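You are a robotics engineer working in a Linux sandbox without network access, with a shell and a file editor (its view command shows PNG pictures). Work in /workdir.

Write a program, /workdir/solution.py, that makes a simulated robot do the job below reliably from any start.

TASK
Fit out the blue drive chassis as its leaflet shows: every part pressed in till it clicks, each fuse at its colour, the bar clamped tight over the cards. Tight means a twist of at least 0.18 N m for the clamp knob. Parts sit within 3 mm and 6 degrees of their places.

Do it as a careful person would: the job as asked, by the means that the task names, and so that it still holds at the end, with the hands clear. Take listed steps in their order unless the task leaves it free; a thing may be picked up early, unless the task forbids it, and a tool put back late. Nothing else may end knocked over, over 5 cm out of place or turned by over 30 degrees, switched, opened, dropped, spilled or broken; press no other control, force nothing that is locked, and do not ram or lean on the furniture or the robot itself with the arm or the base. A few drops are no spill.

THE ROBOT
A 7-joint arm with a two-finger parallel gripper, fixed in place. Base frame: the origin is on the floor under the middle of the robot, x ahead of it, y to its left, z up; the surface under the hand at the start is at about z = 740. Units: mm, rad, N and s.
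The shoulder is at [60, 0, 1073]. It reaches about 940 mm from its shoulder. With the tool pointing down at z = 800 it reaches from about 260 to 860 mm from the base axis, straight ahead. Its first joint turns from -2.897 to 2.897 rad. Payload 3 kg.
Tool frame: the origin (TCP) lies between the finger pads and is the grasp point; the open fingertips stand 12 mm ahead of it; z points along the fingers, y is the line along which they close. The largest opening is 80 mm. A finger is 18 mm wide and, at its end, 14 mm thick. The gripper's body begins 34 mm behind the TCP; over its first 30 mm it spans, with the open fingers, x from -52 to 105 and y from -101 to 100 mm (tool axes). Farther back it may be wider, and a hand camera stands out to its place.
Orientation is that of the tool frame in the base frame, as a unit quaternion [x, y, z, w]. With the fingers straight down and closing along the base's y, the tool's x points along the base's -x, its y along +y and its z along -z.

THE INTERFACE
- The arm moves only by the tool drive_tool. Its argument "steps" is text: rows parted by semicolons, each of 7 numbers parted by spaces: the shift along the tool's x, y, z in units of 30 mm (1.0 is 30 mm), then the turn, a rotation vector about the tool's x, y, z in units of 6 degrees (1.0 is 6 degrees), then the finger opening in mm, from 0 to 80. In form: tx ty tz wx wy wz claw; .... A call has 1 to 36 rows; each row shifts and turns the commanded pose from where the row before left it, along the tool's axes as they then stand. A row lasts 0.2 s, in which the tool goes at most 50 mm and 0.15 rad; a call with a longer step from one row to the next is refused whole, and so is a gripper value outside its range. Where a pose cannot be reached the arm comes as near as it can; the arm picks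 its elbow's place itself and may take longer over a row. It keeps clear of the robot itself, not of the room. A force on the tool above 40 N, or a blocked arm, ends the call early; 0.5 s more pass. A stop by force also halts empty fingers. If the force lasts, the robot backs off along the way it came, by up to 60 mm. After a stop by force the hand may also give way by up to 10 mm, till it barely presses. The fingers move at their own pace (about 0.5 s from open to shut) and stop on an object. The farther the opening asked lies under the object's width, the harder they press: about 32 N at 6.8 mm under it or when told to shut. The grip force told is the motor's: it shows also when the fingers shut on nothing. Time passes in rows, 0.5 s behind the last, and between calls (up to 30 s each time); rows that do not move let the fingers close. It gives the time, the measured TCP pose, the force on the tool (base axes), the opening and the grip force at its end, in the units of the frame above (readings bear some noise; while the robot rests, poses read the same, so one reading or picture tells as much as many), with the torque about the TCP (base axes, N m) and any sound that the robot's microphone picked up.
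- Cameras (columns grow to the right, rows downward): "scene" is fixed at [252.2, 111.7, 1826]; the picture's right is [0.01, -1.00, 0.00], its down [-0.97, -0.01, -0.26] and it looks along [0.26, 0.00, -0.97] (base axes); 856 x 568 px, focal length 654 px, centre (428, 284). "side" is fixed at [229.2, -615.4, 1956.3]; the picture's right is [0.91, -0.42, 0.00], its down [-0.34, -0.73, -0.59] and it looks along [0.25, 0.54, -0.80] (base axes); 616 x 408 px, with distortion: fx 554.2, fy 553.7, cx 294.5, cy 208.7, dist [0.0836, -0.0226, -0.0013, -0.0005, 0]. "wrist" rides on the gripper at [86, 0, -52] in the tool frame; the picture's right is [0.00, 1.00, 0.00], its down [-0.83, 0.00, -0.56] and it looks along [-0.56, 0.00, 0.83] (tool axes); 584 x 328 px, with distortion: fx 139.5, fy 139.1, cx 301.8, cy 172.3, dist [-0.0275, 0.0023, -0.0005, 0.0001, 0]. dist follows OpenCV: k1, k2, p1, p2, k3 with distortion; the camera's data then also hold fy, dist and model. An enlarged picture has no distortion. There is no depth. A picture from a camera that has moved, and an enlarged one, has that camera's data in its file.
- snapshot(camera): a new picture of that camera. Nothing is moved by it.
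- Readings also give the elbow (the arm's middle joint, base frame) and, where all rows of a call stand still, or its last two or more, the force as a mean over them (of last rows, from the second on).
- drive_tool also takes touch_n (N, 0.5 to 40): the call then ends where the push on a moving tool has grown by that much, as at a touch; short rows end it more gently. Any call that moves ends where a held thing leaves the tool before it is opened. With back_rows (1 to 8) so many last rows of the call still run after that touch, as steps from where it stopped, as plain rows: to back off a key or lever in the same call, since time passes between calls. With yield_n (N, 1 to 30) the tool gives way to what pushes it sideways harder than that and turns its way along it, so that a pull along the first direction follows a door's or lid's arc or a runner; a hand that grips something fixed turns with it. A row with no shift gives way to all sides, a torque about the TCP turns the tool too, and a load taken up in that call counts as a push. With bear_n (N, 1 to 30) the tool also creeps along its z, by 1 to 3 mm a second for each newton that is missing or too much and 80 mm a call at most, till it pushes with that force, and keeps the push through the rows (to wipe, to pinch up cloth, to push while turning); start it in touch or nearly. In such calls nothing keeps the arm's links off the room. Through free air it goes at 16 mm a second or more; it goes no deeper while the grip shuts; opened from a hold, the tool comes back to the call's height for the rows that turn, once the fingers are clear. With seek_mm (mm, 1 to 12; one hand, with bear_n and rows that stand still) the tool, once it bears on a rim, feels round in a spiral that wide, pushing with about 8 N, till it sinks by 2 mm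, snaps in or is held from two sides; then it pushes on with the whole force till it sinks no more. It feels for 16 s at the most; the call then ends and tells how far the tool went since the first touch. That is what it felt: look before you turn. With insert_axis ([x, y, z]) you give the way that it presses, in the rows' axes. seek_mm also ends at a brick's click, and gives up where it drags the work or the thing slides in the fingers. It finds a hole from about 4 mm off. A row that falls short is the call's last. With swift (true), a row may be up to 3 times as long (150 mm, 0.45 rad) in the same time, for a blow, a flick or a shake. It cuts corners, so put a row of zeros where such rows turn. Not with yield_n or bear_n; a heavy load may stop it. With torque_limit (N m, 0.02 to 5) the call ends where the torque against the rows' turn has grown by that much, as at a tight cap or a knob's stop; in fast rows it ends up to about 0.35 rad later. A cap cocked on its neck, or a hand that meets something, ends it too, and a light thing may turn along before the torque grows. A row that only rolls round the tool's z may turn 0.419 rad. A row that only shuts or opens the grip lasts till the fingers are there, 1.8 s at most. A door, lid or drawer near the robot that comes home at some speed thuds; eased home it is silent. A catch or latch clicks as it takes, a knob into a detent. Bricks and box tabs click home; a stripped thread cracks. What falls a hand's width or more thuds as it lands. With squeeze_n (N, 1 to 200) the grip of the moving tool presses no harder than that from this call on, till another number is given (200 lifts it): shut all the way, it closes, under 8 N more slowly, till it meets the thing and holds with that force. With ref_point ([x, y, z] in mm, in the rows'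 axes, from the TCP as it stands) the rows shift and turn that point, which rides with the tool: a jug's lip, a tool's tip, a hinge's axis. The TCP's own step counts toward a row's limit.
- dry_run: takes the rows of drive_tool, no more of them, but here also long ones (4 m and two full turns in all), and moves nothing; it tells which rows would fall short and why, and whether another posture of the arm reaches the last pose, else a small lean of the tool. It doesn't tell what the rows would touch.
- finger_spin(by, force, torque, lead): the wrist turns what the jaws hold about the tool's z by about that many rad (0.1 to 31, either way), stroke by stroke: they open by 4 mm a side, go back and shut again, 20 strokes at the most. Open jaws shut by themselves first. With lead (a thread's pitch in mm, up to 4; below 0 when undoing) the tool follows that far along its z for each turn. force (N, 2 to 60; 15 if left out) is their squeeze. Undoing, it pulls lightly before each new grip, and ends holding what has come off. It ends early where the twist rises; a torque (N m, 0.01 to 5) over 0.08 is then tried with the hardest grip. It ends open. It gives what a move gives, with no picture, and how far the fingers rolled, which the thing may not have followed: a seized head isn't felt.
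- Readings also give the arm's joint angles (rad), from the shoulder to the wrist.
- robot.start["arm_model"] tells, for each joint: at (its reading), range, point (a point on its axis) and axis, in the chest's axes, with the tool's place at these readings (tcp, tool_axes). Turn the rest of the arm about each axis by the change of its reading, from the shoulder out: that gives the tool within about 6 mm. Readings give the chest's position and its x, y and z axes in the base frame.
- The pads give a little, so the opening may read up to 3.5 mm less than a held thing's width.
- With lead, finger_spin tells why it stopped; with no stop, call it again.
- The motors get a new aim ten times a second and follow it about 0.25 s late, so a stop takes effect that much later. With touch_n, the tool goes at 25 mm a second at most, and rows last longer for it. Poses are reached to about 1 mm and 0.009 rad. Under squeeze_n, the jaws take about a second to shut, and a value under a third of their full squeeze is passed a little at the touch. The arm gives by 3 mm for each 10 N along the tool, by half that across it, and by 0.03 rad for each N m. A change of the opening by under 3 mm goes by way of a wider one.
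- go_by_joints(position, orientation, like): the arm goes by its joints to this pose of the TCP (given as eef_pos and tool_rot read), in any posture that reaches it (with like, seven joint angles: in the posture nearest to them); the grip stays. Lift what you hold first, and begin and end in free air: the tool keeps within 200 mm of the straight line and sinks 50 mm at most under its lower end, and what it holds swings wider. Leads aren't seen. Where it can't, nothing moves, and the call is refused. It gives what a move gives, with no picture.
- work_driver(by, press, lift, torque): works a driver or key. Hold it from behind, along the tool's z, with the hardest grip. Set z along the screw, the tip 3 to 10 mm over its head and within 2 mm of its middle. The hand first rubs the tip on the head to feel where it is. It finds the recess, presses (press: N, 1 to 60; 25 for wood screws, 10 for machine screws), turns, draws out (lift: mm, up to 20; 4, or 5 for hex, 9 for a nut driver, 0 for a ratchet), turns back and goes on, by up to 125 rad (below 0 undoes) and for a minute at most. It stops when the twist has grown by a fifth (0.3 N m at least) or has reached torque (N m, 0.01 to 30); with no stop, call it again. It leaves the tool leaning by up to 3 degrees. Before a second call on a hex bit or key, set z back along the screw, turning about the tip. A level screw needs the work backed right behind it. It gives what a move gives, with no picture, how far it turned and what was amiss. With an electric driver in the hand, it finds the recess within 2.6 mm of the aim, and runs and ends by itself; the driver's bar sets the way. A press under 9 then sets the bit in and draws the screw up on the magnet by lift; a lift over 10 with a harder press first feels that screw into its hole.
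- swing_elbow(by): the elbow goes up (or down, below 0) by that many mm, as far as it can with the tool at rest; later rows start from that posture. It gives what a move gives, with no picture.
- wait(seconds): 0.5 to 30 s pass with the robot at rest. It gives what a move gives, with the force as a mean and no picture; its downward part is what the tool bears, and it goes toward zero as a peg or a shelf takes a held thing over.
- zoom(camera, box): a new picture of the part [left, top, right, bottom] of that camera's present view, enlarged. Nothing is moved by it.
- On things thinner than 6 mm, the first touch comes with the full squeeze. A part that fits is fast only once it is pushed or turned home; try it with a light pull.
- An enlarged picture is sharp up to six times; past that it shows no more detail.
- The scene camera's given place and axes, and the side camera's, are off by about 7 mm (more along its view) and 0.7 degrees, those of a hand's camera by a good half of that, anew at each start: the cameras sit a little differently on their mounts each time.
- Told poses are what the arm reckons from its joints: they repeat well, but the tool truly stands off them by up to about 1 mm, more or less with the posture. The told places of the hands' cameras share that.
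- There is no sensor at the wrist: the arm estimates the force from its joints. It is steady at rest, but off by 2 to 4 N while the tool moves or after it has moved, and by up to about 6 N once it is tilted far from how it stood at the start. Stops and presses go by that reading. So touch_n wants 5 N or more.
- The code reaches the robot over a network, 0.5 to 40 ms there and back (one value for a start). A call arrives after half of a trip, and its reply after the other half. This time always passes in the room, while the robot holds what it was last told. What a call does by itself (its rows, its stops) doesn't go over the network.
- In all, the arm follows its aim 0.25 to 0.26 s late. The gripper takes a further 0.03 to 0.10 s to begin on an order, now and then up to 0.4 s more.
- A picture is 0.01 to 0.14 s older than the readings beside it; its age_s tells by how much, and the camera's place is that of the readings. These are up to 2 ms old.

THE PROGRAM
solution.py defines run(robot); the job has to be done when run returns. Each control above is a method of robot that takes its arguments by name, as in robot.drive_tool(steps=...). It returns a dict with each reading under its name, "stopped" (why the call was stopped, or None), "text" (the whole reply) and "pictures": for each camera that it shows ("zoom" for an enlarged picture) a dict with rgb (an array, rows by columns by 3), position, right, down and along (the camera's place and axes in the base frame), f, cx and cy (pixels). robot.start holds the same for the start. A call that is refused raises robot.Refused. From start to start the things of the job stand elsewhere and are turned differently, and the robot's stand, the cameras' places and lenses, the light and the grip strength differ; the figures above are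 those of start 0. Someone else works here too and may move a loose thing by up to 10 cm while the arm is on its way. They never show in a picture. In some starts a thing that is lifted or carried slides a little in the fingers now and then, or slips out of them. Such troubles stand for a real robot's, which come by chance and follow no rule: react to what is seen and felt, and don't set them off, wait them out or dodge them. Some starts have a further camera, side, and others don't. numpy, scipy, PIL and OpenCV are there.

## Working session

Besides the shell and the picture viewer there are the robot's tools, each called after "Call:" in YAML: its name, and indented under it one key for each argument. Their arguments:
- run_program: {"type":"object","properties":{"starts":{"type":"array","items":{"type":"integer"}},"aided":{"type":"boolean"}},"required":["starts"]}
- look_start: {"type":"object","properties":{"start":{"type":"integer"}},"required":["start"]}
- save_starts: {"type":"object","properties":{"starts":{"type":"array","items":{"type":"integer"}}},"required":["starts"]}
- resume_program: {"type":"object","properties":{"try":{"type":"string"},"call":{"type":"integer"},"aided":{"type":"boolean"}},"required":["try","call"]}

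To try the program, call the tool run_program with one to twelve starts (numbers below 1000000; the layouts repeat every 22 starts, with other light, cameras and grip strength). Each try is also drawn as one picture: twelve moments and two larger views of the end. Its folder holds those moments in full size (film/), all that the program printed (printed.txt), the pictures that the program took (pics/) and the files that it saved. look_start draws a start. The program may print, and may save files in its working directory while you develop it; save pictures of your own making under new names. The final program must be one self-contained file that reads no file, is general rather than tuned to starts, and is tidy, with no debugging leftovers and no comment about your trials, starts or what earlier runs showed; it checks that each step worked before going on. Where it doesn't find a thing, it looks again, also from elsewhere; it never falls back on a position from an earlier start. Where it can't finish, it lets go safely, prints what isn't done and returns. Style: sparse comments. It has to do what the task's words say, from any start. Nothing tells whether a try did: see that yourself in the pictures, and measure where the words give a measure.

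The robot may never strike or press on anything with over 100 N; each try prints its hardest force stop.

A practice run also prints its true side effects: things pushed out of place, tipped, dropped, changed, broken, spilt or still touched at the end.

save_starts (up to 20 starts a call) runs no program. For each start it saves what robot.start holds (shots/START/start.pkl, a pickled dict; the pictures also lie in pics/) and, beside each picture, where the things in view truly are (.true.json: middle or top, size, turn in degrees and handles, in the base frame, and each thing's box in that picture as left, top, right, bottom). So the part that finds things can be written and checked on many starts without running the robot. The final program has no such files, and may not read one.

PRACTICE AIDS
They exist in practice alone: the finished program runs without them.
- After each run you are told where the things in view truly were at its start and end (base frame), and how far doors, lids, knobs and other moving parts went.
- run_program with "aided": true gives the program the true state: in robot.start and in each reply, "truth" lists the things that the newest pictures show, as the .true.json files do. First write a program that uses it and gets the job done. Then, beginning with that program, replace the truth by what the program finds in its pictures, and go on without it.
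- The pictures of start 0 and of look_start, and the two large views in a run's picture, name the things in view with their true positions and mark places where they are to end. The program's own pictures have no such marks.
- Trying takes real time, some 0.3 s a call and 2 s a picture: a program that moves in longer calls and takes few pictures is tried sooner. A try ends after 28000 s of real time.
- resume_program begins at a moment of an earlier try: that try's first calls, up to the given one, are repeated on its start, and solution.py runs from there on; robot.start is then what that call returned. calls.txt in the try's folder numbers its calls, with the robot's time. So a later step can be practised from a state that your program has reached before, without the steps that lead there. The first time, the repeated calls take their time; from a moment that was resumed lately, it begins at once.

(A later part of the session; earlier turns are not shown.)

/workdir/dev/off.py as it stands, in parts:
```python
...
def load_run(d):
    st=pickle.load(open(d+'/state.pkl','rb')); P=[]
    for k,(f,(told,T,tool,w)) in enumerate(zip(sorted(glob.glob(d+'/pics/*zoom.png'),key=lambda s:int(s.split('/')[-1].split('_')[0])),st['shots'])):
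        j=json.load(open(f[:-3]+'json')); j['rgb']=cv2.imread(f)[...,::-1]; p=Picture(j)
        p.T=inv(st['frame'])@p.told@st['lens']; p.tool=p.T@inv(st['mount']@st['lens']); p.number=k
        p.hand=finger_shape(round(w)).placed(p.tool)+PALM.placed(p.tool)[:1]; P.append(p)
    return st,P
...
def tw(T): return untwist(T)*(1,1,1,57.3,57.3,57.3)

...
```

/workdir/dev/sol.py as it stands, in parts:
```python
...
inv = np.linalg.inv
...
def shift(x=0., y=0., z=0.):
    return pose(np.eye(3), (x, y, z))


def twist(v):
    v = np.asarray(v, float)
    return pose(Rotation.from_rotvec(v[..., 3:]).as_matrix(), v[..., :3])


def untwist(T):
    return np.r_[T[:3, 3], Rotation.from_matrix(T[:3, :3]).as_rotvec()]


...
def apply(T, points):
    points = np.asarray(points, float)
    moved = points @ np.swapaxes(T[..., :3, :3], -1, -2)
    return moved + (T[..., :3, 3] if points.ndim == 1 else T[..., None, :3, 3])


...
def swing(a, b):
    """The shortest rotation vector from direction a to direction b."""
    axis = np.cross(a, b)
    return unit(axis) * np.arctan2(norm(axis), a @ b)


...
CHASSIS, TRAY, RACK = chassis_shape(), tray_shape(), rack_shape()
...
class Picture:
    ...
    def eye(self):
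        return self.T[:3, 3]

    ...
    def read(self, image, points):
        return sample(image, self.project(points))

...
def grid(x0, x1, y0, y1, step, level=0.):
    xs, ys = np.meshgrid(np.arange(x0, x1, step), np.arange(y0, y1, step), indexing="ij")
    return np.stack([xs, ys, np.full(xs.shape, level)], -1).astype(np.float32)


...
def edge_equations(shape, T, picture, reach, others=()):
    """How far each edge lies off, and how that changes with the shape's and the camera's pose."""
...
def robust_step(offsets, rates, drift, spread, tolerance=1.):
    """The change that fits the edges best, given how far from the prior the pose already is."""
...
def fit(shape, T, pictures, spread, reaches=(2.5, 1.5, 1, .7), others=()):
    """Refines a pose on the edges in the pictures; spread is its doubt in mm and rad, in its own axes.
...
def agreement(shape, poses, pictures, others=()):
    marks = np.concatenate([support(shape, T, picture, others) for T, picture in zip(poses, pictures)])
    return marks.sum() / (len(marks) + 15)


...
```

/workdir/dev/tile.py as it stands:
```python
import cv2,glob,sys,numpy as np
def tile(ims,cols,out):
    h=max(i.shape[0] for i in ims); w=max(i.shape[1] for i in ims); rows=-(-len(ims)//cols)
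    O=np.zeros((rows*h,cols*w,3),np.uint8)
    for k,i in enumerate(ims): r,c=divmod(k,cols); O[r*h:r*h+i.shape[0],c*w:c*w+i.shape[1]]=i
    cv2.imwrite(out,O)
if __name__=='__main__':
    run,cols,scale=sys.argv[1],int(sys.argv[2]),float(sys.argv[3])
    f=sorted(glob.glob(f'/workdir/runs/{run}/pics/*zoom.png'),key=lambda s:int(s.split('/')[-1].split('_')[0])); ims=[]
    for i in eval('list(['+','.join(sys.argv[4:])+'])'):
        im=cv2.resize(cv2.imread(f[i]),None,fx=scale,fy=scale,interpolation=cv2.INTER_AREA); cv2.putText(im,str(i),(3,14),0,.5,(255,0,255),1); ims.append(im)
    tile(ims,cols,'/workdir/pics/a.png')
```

```bash
cd /workdir; cat src/80_hand* src/90_job*; cat dev/t_sym.py dev/hand_data.py dev/t_hand.py dev/edit.py dev/lg.py
```

```text
# ---------------------------------------------------------------- handling parts

class Hand:
    """Takes a part, keeps an eye on how it sits in the fingers, and lets it go."""

    def __init__(self, cell):
        self.cell, self.arm, self.scene = cell, cell.arm, cell.scene

    def feel_down(self, way, force=12.):
        """Moves till something is met, and tells how much of the way is left."""
        arm = self.arm
        goal, before = arm.aim[:3, 3] + way, arm.force
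        for _ in range(3):
            stopped = arm.nudge(goal - arm.aim[:3, 3], 5, touch_n=force)
            self.cell.check_load()
            if not stopped or norm(arm.force - before) > 5:
                break
        return unit(way) @ (goal - arm.tool[:3, 3])

    def sight(self, part):
        """The part as a picture from just above shows it; raises if it is no longer there."""
        picture = self.arm.photograph(part.middle, 2 if part.kind is BAR else 3.5)
        shape, others, upward = part.kind.shape, self.scene.around(part.middle, part), part.T[2, :3] ** 2
        spread = np.r_[1.5 - 1.2 * upward, .015 + .025 * upward]
        tries = [fit(shape, T, [picture], spread, (2, 1.2, .8, .6), others)[0]
                 for T in (part.T, slide_onto(shape, part.T, picture, 5, others))]
        marks = [support(shape, T, picture, others) for T in tries]
        best = int(marks[1].sum() > 1.2 * marks[0].sum())
        note("sight", picture.number, part.kind.name, untwist(inv(part.T) @ tries[best]) * (1, 1, 1, 57, 57, 57), len(marks[best]), marks[best].mean())  #dbg
        if len(marks[best]) < 30:
            return part.T
        if marks[best].mean() < .4 or norm(apply(tries[best], part.kind.middle) - part.middle) > 3.5:
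            part.doubted = True
            raise Trouble(f"the {part.kind.name} is no longer where it was")
        return tries[best]

    def take(self, part, plan):
        arm, up = self.arm, approach(plan.pick)
        tips = apply(plan.pick, finger_skin(round(plan.opening)))[:, 2].min()
        rise = up * max(4, (apply(part.T, part.kind.shape.corners)[:, 2].max() + 3 - tips) / up[2])
        self.cell.travel(shift(*rise + 14 * Z) @ plan.pick, plan.opening)
        pick = self.sight(part) @ inv(part.T) @ plan.pick
        self.scene.pictures, part.doubted = [], True
        arm.move(shift(*rise) @ pick)
        arm.settle(shift(*rise) @ pick, within=.4 if plan.opening < plan.span + 8 else .8)
        short = self.feel_down(-rise)
        if short < 3:
            arm.grip(0)
        if short >= 3 or not plan.span - 4.5 < arm.width < plan.opening - 1:
            arm.grip(max(plan.opening, arm.width + 3.3) if short < 3 else plan.opening)
            arm.nudge(rise + 10 * Z, 8)
            raise Trouble(f"the fingers did not get hold of the {part.kind.name}")
        part.grasp = plan.grasp @ twist(untwist(inv(pick) @ arm.tool) * (1, 0, 1, 0, 1, 0))
        self.cell.load = part
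        self.cell.follow(between(arm.aim, shift(z=part.kind.sink + 12) @ arm.aim, 8) + [shift(z=part.kind.sink + 12) @ arm.aim] * 2)
        self.inspect(part)

    def inspect(self, part):
        """Measures how the part sits in the fingers; returns the picture and how far that has changed."""
        kind, closing = part.kind, abs(part.grasp[:3, 1])
        picture = self.arm.photograph(apply(self.arm.tool @ inv(part.grasp), kind.shape.corners.mean(0)),
                                      2.6 if kind in SMALL_PARTS else 1.7)
        spread = np.r_[1.2 - closing, .006 + .04 * closing]

        def change(T):
            return norm(apply(T, kind.shape.corners) - apply(picture.tool @ inv(part.grasp), kind.shape.corners), axis=1).max()

        def best_of(slides):
            starts = [picture.tool @ twist((x, 0, z, 0, np.radians(angle), 0)) @ inv(part.grasp) for x, z, angle in slides]
            tries = [fit(kind.shape, T, [picture], spread, (2, 1.2, .8, .6))[0] for T in starts]
            return max(((agreement(kind.shape, [T], [picture]) - .012 * min(change(T), 8), T) for T in tries), key=lambda t: t[0])

        merit, T = best_of(product((0, -2.5, 2.5), (0, 2.5, 5), (0, -7, 7)))
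        if merit < .4:
            merit, T = max([(merit, T), best_of(product(range(-8, 9, 4), range(-2, 15, 4), range(-45, 46, 15)))], key=lambda t: t[0])
        moved = change(T)
        note("in hand", picture.number, kind.name, untwist(inv(picture.tool) @ T @ part.grasp) * (1, 1, 1, 57, 57, 57), "merit", merit, "moved", moved)  #dbg
        INHAND.append((picture.number, kind.name, T))  #dbg
        if merit > .25:
            part.grasp = inv(T) @ picture.tool
        return picture, moved

    def let_go(self, by=3.4):
        """Opens the fingers and draws them off the part."""
        arm, part = self.arm, self.cell.load
        part.T, part.grasp, part.doubted, self.cell.load = arm.tool @ inv(part.grasp), None, True, None
        arm.grip(arm.width + by)
        tips = apply(arm.tool, finger_skin(round(arm.opening)))[:, 2].min()
        arm.nudge(approach(arm.tool) * max(6, apply(part.T, part.kind.shape.corners)[:, 2].max() + 8 - tips), 6)

    def set_down(self, part, place):
        """Lowers the part onto a rest."""
        arm = self.arm
        above = (3 if place[2, 3] < 30 or part.kind.steady else part.kind.sink + 2) * Z
        arm.move(shift(*above) @ place @ part.grasp)
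        arm.settle(shift(*above) @ place @ part.grasp, apply(inv(part.grasp), part.kind.middle), .5)
        left = self.feel_down(-above - .8 * Z, 8)
        note("set down", left)  #dbg
        room = self.scene.ground().finger_room(shift(z=1) @ arm.tool[None], arm.width + 3)[0]
        self.let_go(3.4 + np.clip(room, 0, 8))

    def push_in(self, part, seat):
        """Lowers the part into its seat as far as the fingers can go; tells whether it went in."""
        arm, kind = self.arm, part.kind
        tip = apply(inv(part.grasp), kind.shape.corners[:, 2].min() * Z)
        arm.move(shift(z=kind.sink + 2) @ seat @ part.grasp)
        arm.settle(shift(z=kind.sink + 2) @ seat @ part.grasp, tip, degrees=.15 if kind is BAR else .5)
        stop = {BLOCK: PROUD[BLOCK] - .5, BAR: 0, KNOB: 2}.get(kind, -4)
        height = stop + self.feel_down((stop - kind.sink - 2) * Z, 12 if kind in (BLOCK, BAR, KNOB) else 18)
        note("pushed to", height, arm.snapped)  #dbg
        if not arm.snapped and kind is not BLOCK and height > {BAR: 6, KNOB: 9.5}.get(kind, 0):
            axis = [round(float(v), 4) for v in -arm.aim[2, :3]]
            arm.drive([arm.aim] * 2, bear_n=10 if kind in (BAR, KNOB) else 25, seek_mm=3, insert_axis=axis)
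            arm.aim = arm.tool
            self.cell.check_load()
            height = (arm.tool @ inv(part.grasp) - seat)[2, 3]
            note("sought to", height, arm.snapped)  #dbg
        return arm.snapped or height < {BAR: 6, KNOB: 9.5, BLOCK: kind.sink - 1}.get(kind, 2)

    def press(self, part, seat, force):
        """Presses on a part's top with shut fingers."""
        arm = self.arm
        over = shift(*seat[:3, 3] + (12 + PROUD[BLOCK] + 5) * Z) @ DOWN
        self.cell.travel(over, 0)
        arm.settle(over, within=.6)
        left = self.feel_down(-(PROUD[BLOCK] + 5 + .3 * force) * Z, force)
        note("pressed", left - .3 * force, arm.snapped)  #dbg
        arm.nudge(20 * Z, 10)

    def tighten(self, part, seat):
        """Runs a knob down its stud; tells whether it ended tight."""
        arm = self.arm
        for _ in range(6):
            stopped = arm.take(arm.robot.finger_spin(by=25, force=15, torque=.3, lead=1))
            arm.aim, arm.opening = arm.tool, arm.width
            if stopped:
                return "twist" in stopped
        return False


# ---------------------------------------------------------------- the job

class Job:
    TURNS = (-45, -30, -20, -10, 10, 20, 30)

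    def __init__(self, robot):
        self.cell = Cell(robot)
        self.arm, self.scene = self.cell.arm, self.cell.scene
        self.finder, self.planner, self.hand = Finder(self.cell), Planner(self.cell), Hand(self.cell)
        self.shunned, self.done = [], 0

    def loose(self, kind=None):
        return [part for part in self.scene.parts if not part.fitted and kind in (None, part.kind)]

    def choose(self, kind, seat):
        """The part to take next and the plan for it; that may be a neighbour which is in the way."""
        for part in self.loose():
            if part.doubted:
                self.finder.find_again(part)
        if not self.loose(kind):
            self.finder.survey()
            self.finder.find(kind)
        parts, plans = sorted(self.loose(kind), key=lambda part: lean(part.T)), []
        for turns in ((0,), self.TURNS):
            for part in parts:
                if not plans or plans[0][0].cost > (3 if turns == (0,) else 46):
                    plan = self.planner.plan(part, seat, turns, self.shunned)
                    plans = sorted(plans + [(plan, part)] * bool(plan), key=lambda pair: pair[0].cost)
        if plans:
            return plans[0]
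        for part, other in product(parts, self.loose()):
            if other not in parts and norm(other.middle - part.middle) < 110:
                plan = self.planner.plan(other, None, (0,), self.shunned)
                if plan:
                    return plan, other
        raise Trouble(f"no {kind.name} was found where it can be taken")

    def deliver(self, part, seat):
        """Carries the held part to its seat, or to a rest; tells whether it is in the seat."""
        for _ in range(5):
            plan = self.planner.place(part, seat, Grasps(part.grasp[None], np.array([self.arm.width + .6]), np.zeros(1)))
            place = plan.place if plan else part.T
            note("deliver", plan and plan.cost, plan and plan.home, place[:3, 3], lean(place), steepness(place @ part.grasp))  #dbg
            self.cell.travel(shift(z=part.kind.sink + 7) @ place @ part.grasp)
            picture, moved = self.hand.inspect(part)
            if moved > 3:
                continue
            if not (plan and plan.home):
                self.hand.set_down(part, place)
                return False
            self.arm.snapped = False
            if self.hand.push_in(part, self.chassis_in(picture, part) @ place):
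                return True
            self.arm.nudge((part.kind.sink + 5) * Z, 8)
        raise Trouble(f"the {part.kind.name} did not go in")

    def chassis_in(self, picture, held):
        """Where the picture has the chassis, which takes out the arm's error in this posture."""
        others = held.kind.shape.placed(picture.tool @ inv(held.grasp))
        others += [solid for part in self.scene.parts if part.fitted for solid in part.solids]
        T, _ = fit(CHASSIS, np.eye(4), [picture], (1, 1, .6, .002, .002, .003), (2, 1.2, .8, .6), others)
        note("chassis", untwist(T) * (1, 1, 1, 57, 57, 57), agreement(CHASSIS, [T], [picture], others))  #dbg
        return T if agreement(CHASSIS, [T], [picture], others) > .3 else np.eye(4)

    def fasten(self, part, seat):
        """Lets go of a part that is in its seat and makes it fast; tells whether that worked."""
        if part.kind is KNOB:
            part.T, part.grasp, self.cell.load = seat, None, None
            tight = self.hand.tighten(part, seat)
            self.arm.nudge(25 * Z, 10)
            return tight
        self.hand.let_go()
        for force in (15, 25, 35):
            if part.kind is not BAR and not self.arm.snapped:
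                self.hand.press(part, seat, force)
        return part.kind is BAR or self.arm.snapped

    def is_seated(self, part, seat):
        """Whether a picture shows the part at its place."""
        others = self.scene.around(seat[:3, 3], part)
        picture = self.arm.photograph(apply(seat, part.kind.middle), 2 if part.kind is BAR else 3.5)
        T, _ = fit(part.kind.shape, seat, [picture], (.5, .5, 2, .01, .01, .01), (3, 2, 1.2, .8), others)
        marks = support(part.kind.shape, T, picture, others)
        note("seated", picture.number, untwist(inv(seat) @ T) * (1, 1, 1, 57, 57, 57), len(marks), marks.mean())  #dbg
        INHAND.append((picture.number, part.kind.name, T))  #dbg
        return True

    def recover(self):
        """After a trouble, notes a lost part as such, or sets a held one down."""
        part = self.cell.load
        if part is None:
            return
        if self.arm.width > min(part.kind.size) - 4:
            with suppress(Trouble):
                self.deliver(part, None)
        if self.cell.load is not None and self.arm.width <= min(part.kind.size) - 4:
            T = self.arm.tool @ inv(part.grasp)
            fall = apply(T, part.kind.shape.corners)[:, 2].min() - self.scene.ground().under(T[:3, 3])
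            part.T, part.grasp, part.doubted, self.cell.load = shift(z=-max(fall, 0)) @ T, None, True, None
            self.scene.pictures = []

    def fit_part(self, kind, seat):
        for _ in range(9):
            plan, part = self.choose(kind, seat)
            try:
                note("plan", part.kind.name, part.middle, "cost", plan.cost, "home", plan.home, "tilt", steepness(plan.pick), "opening", plan.opening, plan.grasp[:3, 3])  #dbg
                self.shunned.append(plan.pick)
                self.hand.take(part, plan)
                self.shunned.pop()
                if self.deliver(part, seat if part.kind is kind else None):
                    if self.fasten(part, seat) and self.is_seated(part, seat):
                        part.T, part.fitted, part.doubted = seat, True, False
                        return
            except Trouble as trouble:
                print(f"{self.arm.reading['time_s']:.0f} s: {trouble}")
                note("TROUBLE", trouble)  #dbg
                self.recover()
        raise Trouble(f"gave up on the {kind.name}")

    def work(self):
        self.cell.find_chassis()
        self.finder.take_stock()
        for kind, seat in SEATS:
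            try:
                self.fit_part(kind, seat)
            except Trouble as trouble:
                print(trouble)
                note("TROUBLE", trouble)  #dbg
            self.done += 1
            note("DONE", kind.name, time.process_time())  #dbg

    def withdraw(self):
        self.recover()
        with suppress(Trouble):
            self.cell.travel(shift(-170, 0, 260) @ DOWN)


def run(robot):
    job = Job(robot)
    try:
        job.work()
        print("The chassis is fitted out.")
    except Trouble as trouble:
        print(f"Stopped: {trouble}. Not fitted: {', '.join(kind.name for kind, _ in SEATS[job.done:])}.")
    except Exception: traceback.print_exc()  #dbg
    job.withdraw()
    pickle.dump(dict(frame=job.arm.frame, lens=job.arm.lens, mount=job.arm.mount, shots=SHOTS, inhand=INHAND, clutter=job.scene.clutter[::4, ::4], fix={k: v[1] for k, v in job.scene.fixtures.items()}, parts=[(p.kind.name, p.T, p.merit) for p in job.scene.parts]), open("state.pkl", "wb"))  #dbg
    open("log.txt", "w").write("\n".join(LOG))  #dbg
from hand_data import *
def side_error(picture,width):
    face = grid(width / 2 + 3, width / 2 + 17, -6, 9, .25, 9)[..., (2, 0, 1)]
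    def mismatch(aside):
        left, right = (np.diff(picture.read(picture.smooth, apply(picture.tool @ shift(y=aside), face * (1, way, 1))), axis=0) for way in (1, -1))
        return -(left * right).sum()
    return min(np.arange(-3, 3, .05), key=mismatch)
for run in dict.fromkeys(e['run'] for e in D):
    v=np.array([(side_error(pic(e),e['width']),e['width']) for e in [e for e in D if e['run']==run and e['width']<30][::4]])
    print(run,v[:,0].round(2))
R=pickle.load(open('hand_r.pkl','rb')); ims=[]
bad=[(e,r) for e,r in zip(D,R) if r[1]<.45 or abs(r[4][2])>1.8 or abs(r[4][4])>3]
for e,r in bad:
    print(e['run'][-7:],e['n'],e['kind'],e['k'],round(r[0],2),round(r[1],2),r[4].round(1))
    p=pic(e); kind=K[e['kind']]; T=p.tool@shift(y=r[4][1])@inv(e['grasp'])
    im=draw(p,[(kind.shape,T)],k=1.1,crop=(apply(T,kind.shape.corners.mean(0)),110)); cv2.putText(im,e['run'][-2:]+':'+str(e['n']),(3,14),0,.5,(255,0,255),1); ims.append(im)
tile(ims,7,'/workdir/pics/a.png')
from off import *
K={k.name:k for k in SMALL_PARTS+CARDS+[BAR]}
def pic(e):
    p=Picture(dict(rgb=e['rgb'],f=e['f'],cx=e['centre'][0]+.5,cy=e['centre'][1]+.5,right=X,down=Y,along=Z,position=(0,0,0)))
    p.T=e['T']; p.tool=e['tool']; p.hand=finger_shape(round(e['width'])).placed(p.tool)+PALM.placed(p.tool)[:1]; p.number=e['n']
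    return p
D=pickle.load(open('/workdir/dev/hand.pkl','rb'))
from hand_data import *
from multiprocessing import Pool
def one(e):
    p=pic(e); kind=K[e['kind']]; grasp=e['grasp']; T0=p.tool@inv(grasp)
    closing=abs(grasp[:3,1]); down=T0[2,:3]**2
    spread=np.r_[.35+.6*closing+1.0*down*(1-closing), .008+.03*closing]
    best=None
    for y in (-1.2,0,1.2):
        T=fit(kind.shape,p.tool@shift(y=y)@inv(grasp),[p],spread,(2,1.2,.8,.6))[0]
        marks=support(kind.shape,T,p); across=abs(visible_edges(kind.shape,T,p)[2][:,1])>.7
        r=(marks.mean(),marks[across].mean(),across.sum(),paintwork(kind,[T],[p],()),tw(inv(p.tool)@T@grasp))
        if best is None or r[0]>best[0]: best=r
    return best
if __name__=='__main__':
    R=Pool(2).map(one,D); pickle.dump(R,open('hand_r.pkl','wb'))
    for run in dict.fromkeys(e['run'] for e in D):
        for name in K:
            rs=[r for e,r in zip(D,R) if e['run']==run and e['kind']==name]
            if rs:
                d=np.array([r[4] for r in rs])
                print(run[-7:],name[:8],len(rs),'all %.2f/%.2f cross %.2f/%.2f n%d paint %.2f/%.2f'%(np.median([r[0] for r in rs]),min(r[0] for r in rs),np.median([r[1] for r in rs]),min(r[1] for r in rs),np.median([r[2] for r in rs]),np.median([r[3] for r in rs]),min(r[3] for r in rs)),np.median(d,0).round(1),d.std(0).round(1))
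def sub(f,a,b,n=1):
    f='/workdir/src/'+f; s=open(f).read(); assert s.count(a)>=1,(f,a); assert n!=1 or s.count(a)==1,(f,a,s.count(a)); open(f,'w').write(s.replace(a,b))
import sys,re,glob
run=sys.argv[1]; a=float(sys.argv[2]) if len(sys.argv)>2 else 0; b=float(sys.argv[3]) if len(sys.argv)>3 else 1e9; mode=sys.argv[4] if len(sys.argv)>4 else 'a'
t=0
for l in open(f'/workdir/runs/{run}/log.txt'):
    l=l.rstrip()
    if not l.startswith('#'):
        t=float(l.split()[0])
    if a<=t<=b and (mode!='n' or l.startswith('#')):
        if mode!='q': l=re.sub(r' q \[[^]]*\]','',l)
        l=re.sub(r'np.float64\(([^)]*)\)',r'\1',l); l=re.sub(r' +',' ',l).replace('[ ','[').replace(' ]',']')
        l=l.replace('; the commanded pose is now the measured one','').replace('terminal block','TB')
        if not l.startswith('#'): l=re.sub(r'(-?\d+\.\d)\d+',r'\1',l) if mode!='q' else l
        print((f'{t:.0f} ' if mode=='n' else '')+l[:230])
```

```bash
cd /workdir; cat dev/off.py dev/mk_hand.py dev/v_hand.py; ls runs; ls runs/015_start10 | head
```

```text
import sol, json, glob, pickle, cv2, numpy as np, time
from sol import *
from tile import tile
def run_dir(start, prefix=''):
    return sorted(glob.glob(f'/workdir/runs/{prefix}*_start{start}'))[-1]
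def load_run(d):
    st=pickle.load(open(d+'/state.pkl','rb')); P=[]
    for k,(f,(told,T,tool,w)) in enumerate(zip(sorted(glob.glob(d+'/pics/*zoom.png'),key=lambda s:int(s.split('/')[-1].split('_')[0])),st['shots'])):
        j=json.load(open(f[:-3]+'json')); j['rgb']=cv2.imread(f)[...,::-1]; p=Picture(j)
        p.T=inv(st['frame'])@p.told@st['lens']; p.tool=p.T@inv(st['mount']@st['lens']); p.number=k
        p.hand=finger_shape(round(w)).placed(p.tool)+PALM.placed(p.tool)[:1]; P.append(p)
    return st,P
def draw(p,items,k=1.5,others=(),crop=None):
    im=cv2.resize(p.rgb[...,::-1],None,fx=k,fy=k,interpolation=cv2.INTER_CUBIC); im=(255*(im/255.)**.8).astype(np.uint8)
    for shape,T in items:
        _,u,_=visible_edges(shape,T,p,others)
        for q in u: cv2.circle(im,tuple(np.round((q+.5)*k-.5).astype(int)),1,(255,0,255),-1)
    if crop is not None:
        c=(p.project(crop[0])*k).astype(int); r=crop[1]; im=cv2.copyMakeBorder(im,r,r,r,r,0)
        c=np.clip(c,0,np.array(im.shape[1::-1])-2*r); im=im[c[1]:c[1]+2*r,c[0]:c[0]+2*r].copy()
    return im
def tw(T): return untwist(T)*(1,1,1,57.3,57.3,57.3)

def truth_of(st):
    out=[]
    for t in st['truth']:
        out.append((t['name'],apply(inv(st['frame']),t['centre']),t['yaw']-heading(st['frame'][:3,0]),t['tilt']))
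    return out
def crop(p,point,r=110,k=1.):
    im=cv2.resize(p.rgb[...,::-1],None,fx=k,fy=k,interpolation=cv2.INTER_CUBIC); im=(255*(im/255.)**.8).astype(np.uint8)
    c=(p.project(point)*k).astype(int); im=cv2.copyMakeBorder(im,r,r,r,r,0); c=np.clip(c,0,np.array(im.shape[1::-1])-2*r)
    return im[c[1]:c[1]+2*r,c[0]:c[0]+2*r].copy()
from off import *
import re,sys
K={k.name:k for k in SMALL_PARTS+CARDS+[BAR]}
data=[]
for run in ['014_start0','015_start2','015_start6','015_start8','015_start10']:
    d='/workdir/runs/'+run; st,P=load_run(d); T={m:T for m,name,T in st['inhand']}
    first=True
    for l in open(d+'/log.txt'):
        if l.startswith('# plan'): first=True; k=0; plan=l.strip()
        if l.startswith('# pushed') or l.startswith('# set down') or l.startswith('# TROUBLE'): k=99
        m=re.match(r'# in hand (\d+) (.*?) \[(.*?)\] merit (\S+)',l)
        if m:
            n=int(m[1]); p=P[n]; dl=np.array(m[3].split(),float)/(1,1,1,57,57,57)
            if first: grasp=inv(T[n])@p.tool@twist(dl); first=False
            if k<3: data.append(dict(run=run,n=n,kind=m[2],grasp=grasp,rgb=p.rgb,f=p.f,centre=p.centre,T=p.T,tool=p.tool,width=st['shots'][n][3],k=k))
            k+=1
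pickle.dump(data,open('hand.pkl','wb')); print(len(data))
from off import *
import sys
d='/workdir/runs/'+sys.argv[1]; st,P=load_run(d); K={k.name:k for k in SMALL_PARTS+CARDS+[BAR]}
print(tw(st['lens']))
ims=[]
for n in eval('['+sys.argv[2]+']'):
    for m,name,T in st['inhand']:
        if m==n:
            p=P[n]; print(n,name,tw(inv(p.tool)@T@DOWN))
            im=draw(p,[(K[name].shape,T)],k=1.6,crop=(apply(T,K[name].shape.corners.mean(0)),190)); cv2.putText(im,str(n),(3,14),0,.5,(255,0,255),1); ims.append(im)
tile(ims,4,'/workdir/pics/a.png')
003_start11
004_start11
005_start0
006_start0
007_start0
008_start0
009_start0
010_start0
010_start1
011_start12
011_start20
012_start0
012_start1
012_start2
012_start3
012_start4
012_start5
012_start6
012_start7
012_start8
012_start9
013_start10
013_start11
013_start13
013_start14
013_start15
013_start16
013_start17
013_start18
013_start19
013_start21
014_start0
015_start10
015_start2
015_start6
015_start8
calls.txt
film
film.png
log.txt
pics
printed.txt
solution.py
state.pkl
```

```bash
cd /workdir; python3 dev/lg.py 015_start10 0 5000 n | grep -v -E "confirm|examine|found|spots|view|frame" | cut -c1-170 | head -230
```

```text
4 # chassis 35811.88 [17.5 20. 15. 0. 0. 0.02]
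44 # leaflet [120.49 -11.69 0.28 0.08 0. -0.03] 0.55
44 # other leaflet [131.33 -716.6 -0.01 -0.03 0.02 0.07] 0.87
44 # tray [-38.78 -266.88 -0.18 0.01 -0.01 -1.55] 0.75
143 # plan main card [-140.51 239.62 80.85] cost 4.37 home True tilt 1.39 opening 15.8 [-0. 0. -1.15]
152 # sight 46 main card [-0.04 -0.16 -0.01 -0.14 -0.08 -0.26] 127 0.89
160 # in hand 47 main card [-3.35 -0.22 2.31 0.25 -2.02 -0.28] merit 0.46 moved 7.16
160 # deliver 0.05 True [41.5 64. 99.] 0.0 2.09
164 # in hand 48 main card [0.09 -0.09 -0.03 0.4 -0.16 -0.23] merit 0.6 moved 0.81
164 # chassis [0.13 0.32 -0.02 0. 0.03 -0.02] 0.75
172 # pushed to 2.65 False
187 # sought to -1.95 True
189 # seated 49 [-0.13 0.32 0.01 0.07 -0.02 -0.03] 121 0.8
189 # DONE main card 39.43
189 # plan axis card [-133.24 209.8 80.9] cost 4.32 home True tilt 5.25 opening 16.8 [3.04 0. 2.63]
200 # sight 50 axis card [0.04 0.04 -0.04 0.42 -0.06 0.19] 154 0.89
208 # in hand 51 axis card [-2.65 -0.25 0.93 0.18 1.15 -0.35] merit 0.63 moved 2.94
208 # deliver 0.14 True [41.5 32. 99.] 0.0 3.72
211 # in hand 52 axis card [0.35 -0.07 -0.21 -0.13 0.26 -0.02] merit 0.58 moved 0.83
211 # chassis [0.07 0.23 0.06 0. 0.03 0.01] 0.72
220 # pushed to 3.36 False
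229 # sought to -1.47 True
231 # seated 53 [0.1 -0.44 0.54 0.05 0.08 -0.11] 143 0.87
231 # DONE axis card 47.62
231 # plan axis card [-126.06 180.79 80.74] cost 0.41 home True tilt 0.0 opening 24.41 [-0. 0. -1.15]
239 # sight 54 axis card [0.08 -0.05 -0.07 0.02 -0.01 -0.] 153 0.89
245 # in hand 55 axis card [-2.48 -0.03 0.49 -0.12 0.57 -0.09] merit 0.49 moved 2.6
245 # deliver 0.0 True [41.5 0. 99.] 0.0 0.4
248 # in hand 56 axis card [-0.13 -0.16 0.08 0.28 0.02 -0.25] merit 0.55 moved 0.71
248 # chassis [0.21 0.1 -0.08 -0.02 0.01 -0.04] 0.74
252 # pushed to 1.58 False
254 # sought to -0.64 True
256 # seated 57 [0.08 -0.99 0.18 0.18 0.1 -0.04] 145 0.89
256 # DONE axis card 53.19
256 # plan axis card [-154.77 297.05 80.76] cost 4.4 home True tilt 0.0 opening 16.4 [-0. 0. -1.15]
264 # sight 58 axis card [-0.09 0.04 -0.06 0.26 -0.03 -0.4] 153 0.88
270 # in hand 59 axis card [-2.29 -0. 0.47 -0.16 1.02 -0.08] merit 0.48 moved 2.47
270 # deliver 0.29 True [41.5 -32. 99.] 0.0 0.79
274 # in hand 60 axis card [-0.05 -0.1 -0.02 -0.12 0.02 -0.07] merit 0.53 moved 0.13
274 # chassis [0.15 0.11 -0.16 0.03 0.05 -0.05] 0.76
283 # pushed to 0.92 True
286 # seated 61 [0.05 -0.98 0.92 0.19 0.19 -0.2] 147 0.9
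286 # DONE axis card 57.93
286 # plan axis card [-147.74 268.08 80.92] cost 0.48 home True tilt 0.0 opening 24.52 [-0. 0. -3.15]
292 # sight 62 axis card [-0.18 -0.62 -0.08 0.2 -0.17 -0.19] 152 0.85
298 # in hand 63 axis card [-2.32 -0.09 0.75 -0.05 0.98 -0.2] merit 0.49 moved 2.63
298 # deliver 0.29 True [41.5 -64. 99.] 0.0 0.82
302 # in hand 64 axis card [-0.12 -0.1 0.05 -0.11 0.01 -0.1] merit 0.54 moved 0.2
302 # chassis [0.39 0.05 -0.05 0. 0.01 -0.01] 0.76
311 # pushed to 1.16 False
313 # sought to -0.71 True
315 # seated 65 [-0.03 -0.13 0.09 0.02 -0.09 -0.35] 147 0.89
315 # DONE axis card 61.37
315 # plan yellow fuse [-110.57 -265.19 27.99] cost 0.19 home True tilt 0.84 opening 20.9 [-0. 0. -2.75]
324 # sight 66 yellow fuse [-0.55 0.28 0.02 -0.06 0.11 0.09] 77 0.89
329 # in hand 67 yellow fuse [-8.05 0. 14.04 -0.03 -30.11 0.] merit 0.3 moved 28.46
329 # deliver 9.75 False [-37.34 -323.95 38.81] 0.02 30.33
338 # in hand 68 yellow fuse [0.44 0.01 -1.44 -0.03 1.13 -0.] merit 0.4 moved 1.79
340 # set down -0.08
361 # plan yellow fuse [-42.35 -317.84 31.03] cost 8.39 home True tilt 0.0 opening 32.63 [-0. 0. -2.75]
367 # sight 74 yellow fuse [0.33 0.2 -0.38 -0.52 0.14 -1.16] 107 0.84
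373 # in hand 75 yellow fuse [-4.22 -0.14 2.1 0.07 -15.17 -0.05] merit 0.4 moved 12.94
373 # deliver 2.3 True [-56.5 125. 45.4] 0.0 15.18
381 # in hand 76 yellow fuse [1.52 0.04 1.36 0.01 -6.75 0.01] merit 0.52 moved 2.79
381 # chassis [0.16 -0.09 0.46 0.03 0.04 -0.] 0.79
389 # pushed to -1.33 False
398 # pressed 0.59 True
399 # seated 77 [-0.05 -0.13 -0.84 0.02 -0.08 0.07] 68 0.68
399 # DONE yellow fuse 72.5
399 # plan green fuse [-111.74 -311.17 27.74] cost 0.36 home True tilt 4.79 opening 20.9 [-0.61 0. -3.78]
408 # sight 78 green fuse [0.47 -0.73 0.02 -0.31 -0.09 -0.08] 75 0.93
413 # in hand 79 green fuse [-3.55 -0.07 6.88 0.06 -28.81 -0.03] merit 0.29 moved 20.36
413 # deliver 8.17 True [-56.5 98. 45.4] 0.0 23.89
418 # in hand 80 green fuse [0.33 -0. -0.25 -0.01 0.54 -0.] merit 0.41 moved 0.7
418 # chassis [-0.29 0.26 0.09 0.04 -0.06 0.07] 0.76
425 # pushed to -1.67 False
438 # pressed -1.21 False
442 # pressed -1.23 False
447 # pressed -0.93 False
582 # DONE green fuse 114.45
582 # plan orange fuse [-174.31 -216.6 5.35] cost 21.48 home False tilt 25.0 opening 40.27 [0. 9.97 -6.1]
597 # sight 124 orange fuse [-0.08 -0.16 0.18 -0.16 1.41 0.41] 100 0.76
602 # in hand 125 orange fuse [-1.43 -0.01 0.85 -0.04 0.1 0.03] merit 0.72 moved 1.66
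602 # deliver 13.45 False [-36.22 -282.6 39.27] 8.99 55.98
609 # in hand 126 orange fuse [0.04 -0.01 0.25 -0.01 -0.34 0.01] merit 0.76 moved 0.31
611 # set down -0.44
620 # plan orange fuse [-35.4 -282.61 27.5] cost 4.2 home True tilt 5.0 opening 27.68 [0.61 0. -3.78]
626 # sight 130 orange fuse [-0.33 -0.32 0.06 -0.01 0.04 0.21] 108 0.92
631 # in hand 131 orange fuse [-2.8 -0.22 2.89 0.15 -0.47 -0.11] merit 0.44 moved 4.26
631 # deliver -0.14 True [-56.5 71. 45.4] 0.0 4.63
635 # in hand 132 orange fuse [-0.18 -0.09 -0.44 0.06 6.94 -0.06] merit 0.54 moved 3.85
635 # deliver 1.0 True [-56.5 71. 45.4] 0.0 11.6
637 # in hand 133 orange fuse [0.37 -0.05 -0.18 0.04 0.14 -0.02] merit 0.6 moved 0.49
637 # chassis [-0.2 0.16 0.23 -0.05 -0.02 -0.] 0.79
644 # pushed to 0.27 False
650 # sought to -3.2 True
653 # seated 134 [-0.18 0.1 -0.76 0.02 0.04 -0.01] 77 0.76
653 # DONE orange fuse 120.28
653 # plan relay [117.69 -343.87 22.01] cost 0.42 home True tilt 5.47 opening 39.8 [0.7 0. -5.03]
661 # sight 135 relay [-0.43 -0.11 -0.06 -0.01 0.67 0.43] 132 0.97
666 # in hand 136 relay [-0.5 -0.05 0.56 0.02 -0.51 -0.01] merit 0.54 moved 1.01
666 # deliver 0.18 True [-56.5 33. 49.] 0.0 4.27
670 # in hand 137 relay [-0.11 -0.14 -0.02 0.08 -0.3 -0.06] merit 0.61 moved 0.34
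670 # chassis [0.07 0.11 0.23 -0.05 0.06 0.04] 0.78
674 # pushed to 1.99 False
679 # sought to -0.77 True
681 # seated 138 [0.07 0.07 0.58 0.13 0.41 -0.11] 122 0.88
681 # DONE relay 123.48
681 # plan relay [17.5 -387.79 21.84] cost 0.15 home True tilt 1.3 opening 39.8 [-0. 0. -2.]
688 # sight 139 relay [1.3 0.42 0. 0.37 0.37 0.28] 130 0.9
693 # in hand 140 relay [-1.69 -0.06 0.46 0. -2.45 -0.] merit 0.51 moved 3.24
693 # deliver 0.45 True [-56.5 -12. 49.] 0.0 2.16
697 # in hand 141 relay [0.08 -0.13 0.35 0.11 -0.16 -0.01] merit 0.63 moved 0.45
697 # chassis [0.03 0.29 0.06 -0.01 0.06 0.09] 0.79
705 # pushed to 2.67 False
710 # sought to -1.25 True
712 # seated 142 [-0.19 0.1 -0.41 0.12 -0.31 -0.2] 118 0.82
712 # DONE relay 126.08
712 # plan TB [-171.71 -270.5 18.19] cost 0.47 home True tilt 1.02 opening 24.0 [-0. 0. 0.6]
718 # sight 143 TB [0.06 -0.3 -0.01 0.55 0.22 -0.04] 132 0.93
724 # in hand 144 TB [-3.14 -0.12 2.94 0.09 0.43 -0.1] merit 0.55 moved 4.38
724 # deliver -0.33 True [-56.5 -48. 42.] 0.0 0.55
728 # in hand 145 TB [0.2 -0.03 -0.02 0.01 0.42 -0.02] merit 0.59 moved 0.44
728 # chassis [0.11 0.23 0.11 -0.03 0.02 0.04] 0.84
734 # pushed to 7.01 False
745 # pressed -0.63 True
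746 # seated 146 [-0.11 0.21 0.03 0.08 0.05 -0.07] 100 0.8
746 # DONE TB 129.49
746 # plan TB [-222.5 -365.19 18.33] cost 0.85 home True tilt 1.38 opening 25.0 [-0. 0. 0.6]
752 # sight 147 TB [-0.23 -0.46 -0.04 -0.22 0.13 -0.27] 134 0.88
757 # in hand 148 TB [-3.3 -0.08 2.34 0.05 0.98 -0.05] merit 0.5 moved 4.2
757 # deliver -0.25 True [-56.5 -102. 42.] 0.0 0.9
761 # in hand 149 TB [-0.58 -0.11 0.48 0.07 -0.65 -0.08] merit 0.57 moved 1.12
761 # chassis [0.13 0.26 0.02 -0.05 0.02 0.06] 0.81
762 # pushed to 6.86 False
772 # pressed -0.58 True
773 # seated 150 [-0.21 0.03 -0.15 0.02 -0.01 -0.11] 102 0.81
773 # DONE TB 132.04
773 # plan TB [-248.76 -101.33 18.48] cost 0.37 home True tilt 0.0 opening 25.52 [-0. 0. 5.6]
778 # sight 151 TB [-0. 0.04 0.04 0.36 0.04 -0.57] 132 0.91
782 # in hand 152 TB [-2.68 -0.01 2.45 -0.04 -0.45 -0.02] merit 0.49 moved 3.9
782 # deliver -2.7 True [-56.5 -75. 42.] 0.0 0.74
785 # in hand 153 TB [-0.39 0.01 0.14 -0.05 -0. 0.01] merit 0.57 moved 0.41
785 # chassis [0.15 0.24 -0.15 -0.01 -0. 0.05] 0.83
790 # pushed to 7.34 False
795 # pressed -0.73 True
796 # seated 154 [-0.16 0.3 0.31 0.09 0.02 -0.26] 100 0.86
796 # DONE TB 136.21
796 # plan TB [-233.96 -146.6 18.2] cost 0.47 home True tilt 0.0 opening 25.73 [-0. 0. 5.6]
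802 # sight 155 TB [0.96 0.27 0.12 0.28 -0.2 -0.27] 134 0.84
806 # in hand 156 TB [-3.05 -0.02 2.51 -0.01 0.85 -0.03] merit 0.52 moved 4.04
806 # deliver -2.7 True [-56.5 -129. 42.] 0.0 0.6
809 # in hand 157 TB [-0.14 0.03 0.09 -0.07 -1.04 0.02] merit 0.55 moved 0.85
809 # chassis [-0. 0.33 0.09 -0.03 -0. 0.07] 0.79
814 # pushed to 6.8 False
819 # pressed -0.38 True
820 # seated 158 [-0.25 0.12 0.17 0.05 -0.04 -0.11] 102 0.79
820 # DONE TB 140.66
820 # plan bar [-158.77 11.1 16.] cost 0.94 home True tilt 2.21 opening 32.0 [-0. 0. 4.]
826 # sight 159 bar [0.21 0.33 -0.02 0. 0.03 -0.1] 150 0.87
831 # in hand 160 bar [-7.98 -0.23 3.55 0.02 -0.92 0.13] merit 0.4 moved 9.91
831 # deliver 0.01 True [41.5 0. 108.4] 0.0 1.0
840 # in hand 161 bar [2.62 -0. -0.62 -0.01 -0.09 0.15] merit 0.55 moved 2.79
840 # chassis [0.08 -0.04 0.03 0.01 -0.02 0.03] 0.63
850 # pushed to 17.02 False
856 # sought to -4.25 False
858 # seated 162 [0.04 -0.04 0.32 0. -0.26 0.42] 140 0.79
858 # DONE bar 144.17
858 # plan knob [-22.69 261.59 10.86] cost 0.0 home True tilt 0.16 opening 39.6 [-0. -0. -4.]
867 # sight 163 knob [-0.12 1.15 0.05 -0.07 -0.03 -0.14] 82 0.92
872 # in hand 164 knob [-1.54 -0.66 0.21 0.22 0.2 -0.] merit 0.71 moved 1.71
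872 # deliver 2.78 True [41.5 112.2 125.3] 0.0 0.32
879 # in hand 165 knob [0.44 -0.24 -0.21 -0.25 -0.28 -0.] merit 0.7 moved 0.61
879 # chassis [0.05 0.33 0.09 -0.02 -0.02 0.] 0.62
885 # pushed to 5.58 False
1048 # seated 166 [-0.07 -0.02 -0.1 0.01 -0.06 0.06] 82 0.88
1048 # DONE knob 146.93
1048 # plan knob [78.54 219.48 11.14] cost 15.88 home False tilt 34.93 opening 39.6 [-5.97 4.33 1.04]
1055 # sight 167 knob [-0.23 0.27 -0.07 -0.14 -0.2 0.18] 72 0.91
1059 # in hand 168 knob [-1.94 -0.47 0.04 0.32 -0.25 0.23] merit 0.58 moved 2.15
1059 # deliver 10.03 False [-240. -160. 17.] 0.0 35.34
1069 # in hand 169 knob [0.77 -0.31 -0.55 0.15 -0.25 0.1] merit 0.71 moved 1.04
1071 # set down 0.74
1079 # plan knob [-241.08 -159.67 10.88] cost 0.01 home True tilt 0.12 opening 39.6 [0. -0. -4.]
1086 # sight 173 knob [0.77 -0.16 0.01 -0.05 0.06 0.05] 82 0.96
1091 # in hand 174 knob [0.17 -0.83 -0.63 -0.18 0.19 -0.] merit 0.77 moved 1.1
1091 # deliver 1.98 True [41.5 -112.2 125.3] 0.0 0.45
1101 # in hand 175 knob [-0.01 -0.08 -0.64 0.5 2.8 -0.02] merit 0.68 moved 1.42
1101 # chassis [0.07 0.25 -0.01 0. 0. 0.] 0.71
1107 # pushed to 6.35 False
1273 # seated 176 [-0.12 -0.05 -0.05 0.02 0.02 0.] 82 0.74
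1273 # DONE knob 151.73
```

```bash
cd /workdir/dev; cat > t_cal.py <<'E'
from hand_data import *
import sol
def side_error(picture,width):
    face = grid(width / 2 + 3, width / 2 + 17, -6, 9, .25, 9)[..., (2, 0, 1)]
    def mismatch(aside):
        left, right = (np.diff(picture.read(picture.smooth, apply(picture.tool @ shift(y=aside), face * (1, way, 1))), axis=0) for way in (1, -1))
        return -(left * right).sum()
    return min(np.arange(-3, 3, .05), key=mismatch)
def calibrate2(pictures, frame, lens, pivot, aside, sd):
    first = frame
    spread = np.r_[30, 30, 10, .002, .002, .1, sd, 4, 5, .008, .008, .008]
    P=shift(*pivot)
    for reach in (2, 1.5, 1, .7, .7):
        offsets, rates = [], []
        for picture in pictures:
            offset, rate = edge_equations(CHASSIS, np.eye(4), picture, reach)
            reckoned = inv(frame) @ picture.told @ lens
            offsets.append(offset + rate[:, 6:] @ untwist(inv(reckoned) @ picture.T))
            rate[:, 9:] -= np.cross(pivot, rate[:, 6:9])
            rates.append(rate)
        drift = np.r_[untwist(inv(first) @ frame), untwist(inv(P)@lens@P)+(aside,0,0,0,0,0)]
        drift[3:5] = swing(frame[2, :3], Z)[:2]
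        step = robust_step(np.concatenate(offsets), np.concatenate(rates), drift, spread, 20 if reach == 2 else 1)
        frame, lens = frame @ twist(step[:6]), lens @ P@twist(step[6:])@inv(P)
        for picture in pictures:
            picture.T = inv(frame) @ picture.told @ lens
    return frame, lens
for run in dict.fromkeys(e['run'] for e in D):
    st,P=load_run('/workdir/runs/'+run.split('/')[-1]); e=[e for e in D if e['run']==run and e['width']<30][0]
    p=P[e['n']]; a1=side_error(p,e['width'])
    p.T=inv(st['frame'])@p.told; p.tool=p.T@inv(st['mount']); a0=side_error(p,e['width'])
    print(run,'aside told %.2f cal %.2f'%(a0,a1),'lens',tw(st['lens']),'agree %.3f'%agreement(CHASSIS,[np.eye(4)]*6,P[:6]))
    pivot=apply(inv(st['mount']),(9,0,2))
    f,l=calibrate2(P[:6],st['frame'],st['lens'],pivot,a0,.05)
    p.T=inv(f)@p.told@l; p.tool=p.T@inv(st['mount']@l)
    print('    new aside %.2f'%side_error(p,e['width']),'lens',tw(l),'frame',tw(inv(st['frame'])@f),'agree %.3f'%agreement(CHASSIS,[np.eye(4)]*6,P[:6]))
    for q in P[:6]: print('       ',tw(fit(CHASSIS,np.eye(4),[q],(1,1,.6,.002,.002,.003),(2,1.2,.8,.6))[0]))
E
OMP_NUM_THREADS=1 python3 t_cal.py
```

```text
014_start0 aside told 2.55 cal -0.20 lens [-4.46 -0.93 -0.29  0.37  0.07  0.23] agree 0.774
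    new aside 1.65 lens [-1.79 -1.31  0.31  0.37 -0.42  0.36] frame [ 0.13 -0.08 -0.63 -0.04  0.01 -0.26] agree 0.703
        [-0.02 -0.34  0.21 -0.1  -0.02 -0.05]
        [-0.13 -0.34  0.27 -0.03 -0.28 -0.09]
        [-0.24  0.82 -0.01 -0.23  0.17 -0.05]
        [ 0.02  0.48 -0.06 -0.07  0.05 -0.22]
        [ 0.25 -0.03 -0.19 -0.2  -0.08 -0.01]
        [ 0.16 -0.25 -0.46  0.03  0.19 -0.01]
015_start2 aside told 2.95 cal 1.05 lens [-2.24 -0.97 -5.58 -0.06 -0.03  0.31] agree 0.801
    new aside 0.65 lens [-2.83 -0.9  -5.6  -0.05  0.08  0.31] frame [ 0.   -0.02  0.02  0.04  0.01  0.05] agree 0.795
        [ 0.1   0.14  0.23  0.03 -0.07 -0.01]
        [ 0.08  0.14 -0.19 -0.06  0.02 -0.05]
        [ 0.1  -0.13 -0.01  0.03 -0.02 -0.01]
        [-0.17  0.05  0.22  0.02 -0.    0.04]
        [-0.1  -0.09 -0.05  0.05  0.05  0.  ]
        [-0.    0.08 -0.02  0.02 -0.11  0.02]
015_start6 aside told -0.45 cal -0.55 lens [-0.39  1.01  0.26  0.2   0.12 -0.17] agree 0.714
    new aside -0.05 lens [ 0.35  1.31  0.27  0.26 -0.02 -0.15] frame [-0.    0.03  0.05 -0.02  0.02 -0.1 ] agree 0.712
        [ 0.07 -0.35  0.22 -0.01 -0.03 -0.04]
        [-0.07 -0.22  0.22 -0.11 -0.05 -0.  ]
        [-0.26  0.02 -0.1  -0.08  0.08 -0.01]
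        [-0.    0.12 -0.02 -0.03  0.03 -0.03]
        [ 0.12 -0.02 -0.17  0.02  0.06 -0.02]
        [ 0.1   0.01 -0.06  0.07 -0.    0.06]
015_start8 aside told -1.70 cal 1.00 lens [ 2.73 -2.68 -2.28 -0.22 -0.05 -0.25] agree 0.784
    new aside -0.00 lens [ 1.36 -2.55 -2.3  -0.2   0.19 -0.25] frame [-0.02 -0.05 -0.02  0.1   0.01  0.14] agree 0.755
        [ 0.02  0.24  0.26  0.06 -0.03 -0.03]
        [ 0.15  0.5  -0.5  -0.09  0.06 -0.03]
        [-0.   -0.04 -0.22  0.06 -0.01  0.01]
        [-0.11  0.03  0.06  0.03  0.03  0.05]
        [ 0.29 -0.09  0.34  0.11  0.07 -0.01]
        [ 0.05  0.15  0.1   0.07 -0.15  0.05]
015_start10 aside told 1.75 cal -0.90 lens [-3.17 -1.92  1.32  0.15  0.31  0.01] agree 0.739
    new aside -0.05 lens [-1.95 -1.82  1.34  0.16  0.09  0.03] frame [ 0.04  0.07  0.03 -0.09 -0.01 -0.14] agree 0.722
        [-0.01 -0.34  0.02 -0.04 -0.02 -0.04]
        [-0.04 -0.08  0.13 -0.02 -0.07  0.  ]
        [-0.12  0.22 -0.09 -0.07  0.1   0.04]
        [-0.08  0.02 -0.03  0.02  0.04 -0.06]
        [ 0.05  0.01 -0.11 -0.05  0.04  0.02]
        [ 0.35 -0.52 -0.47  0.07  0.07  0.1 ]
```

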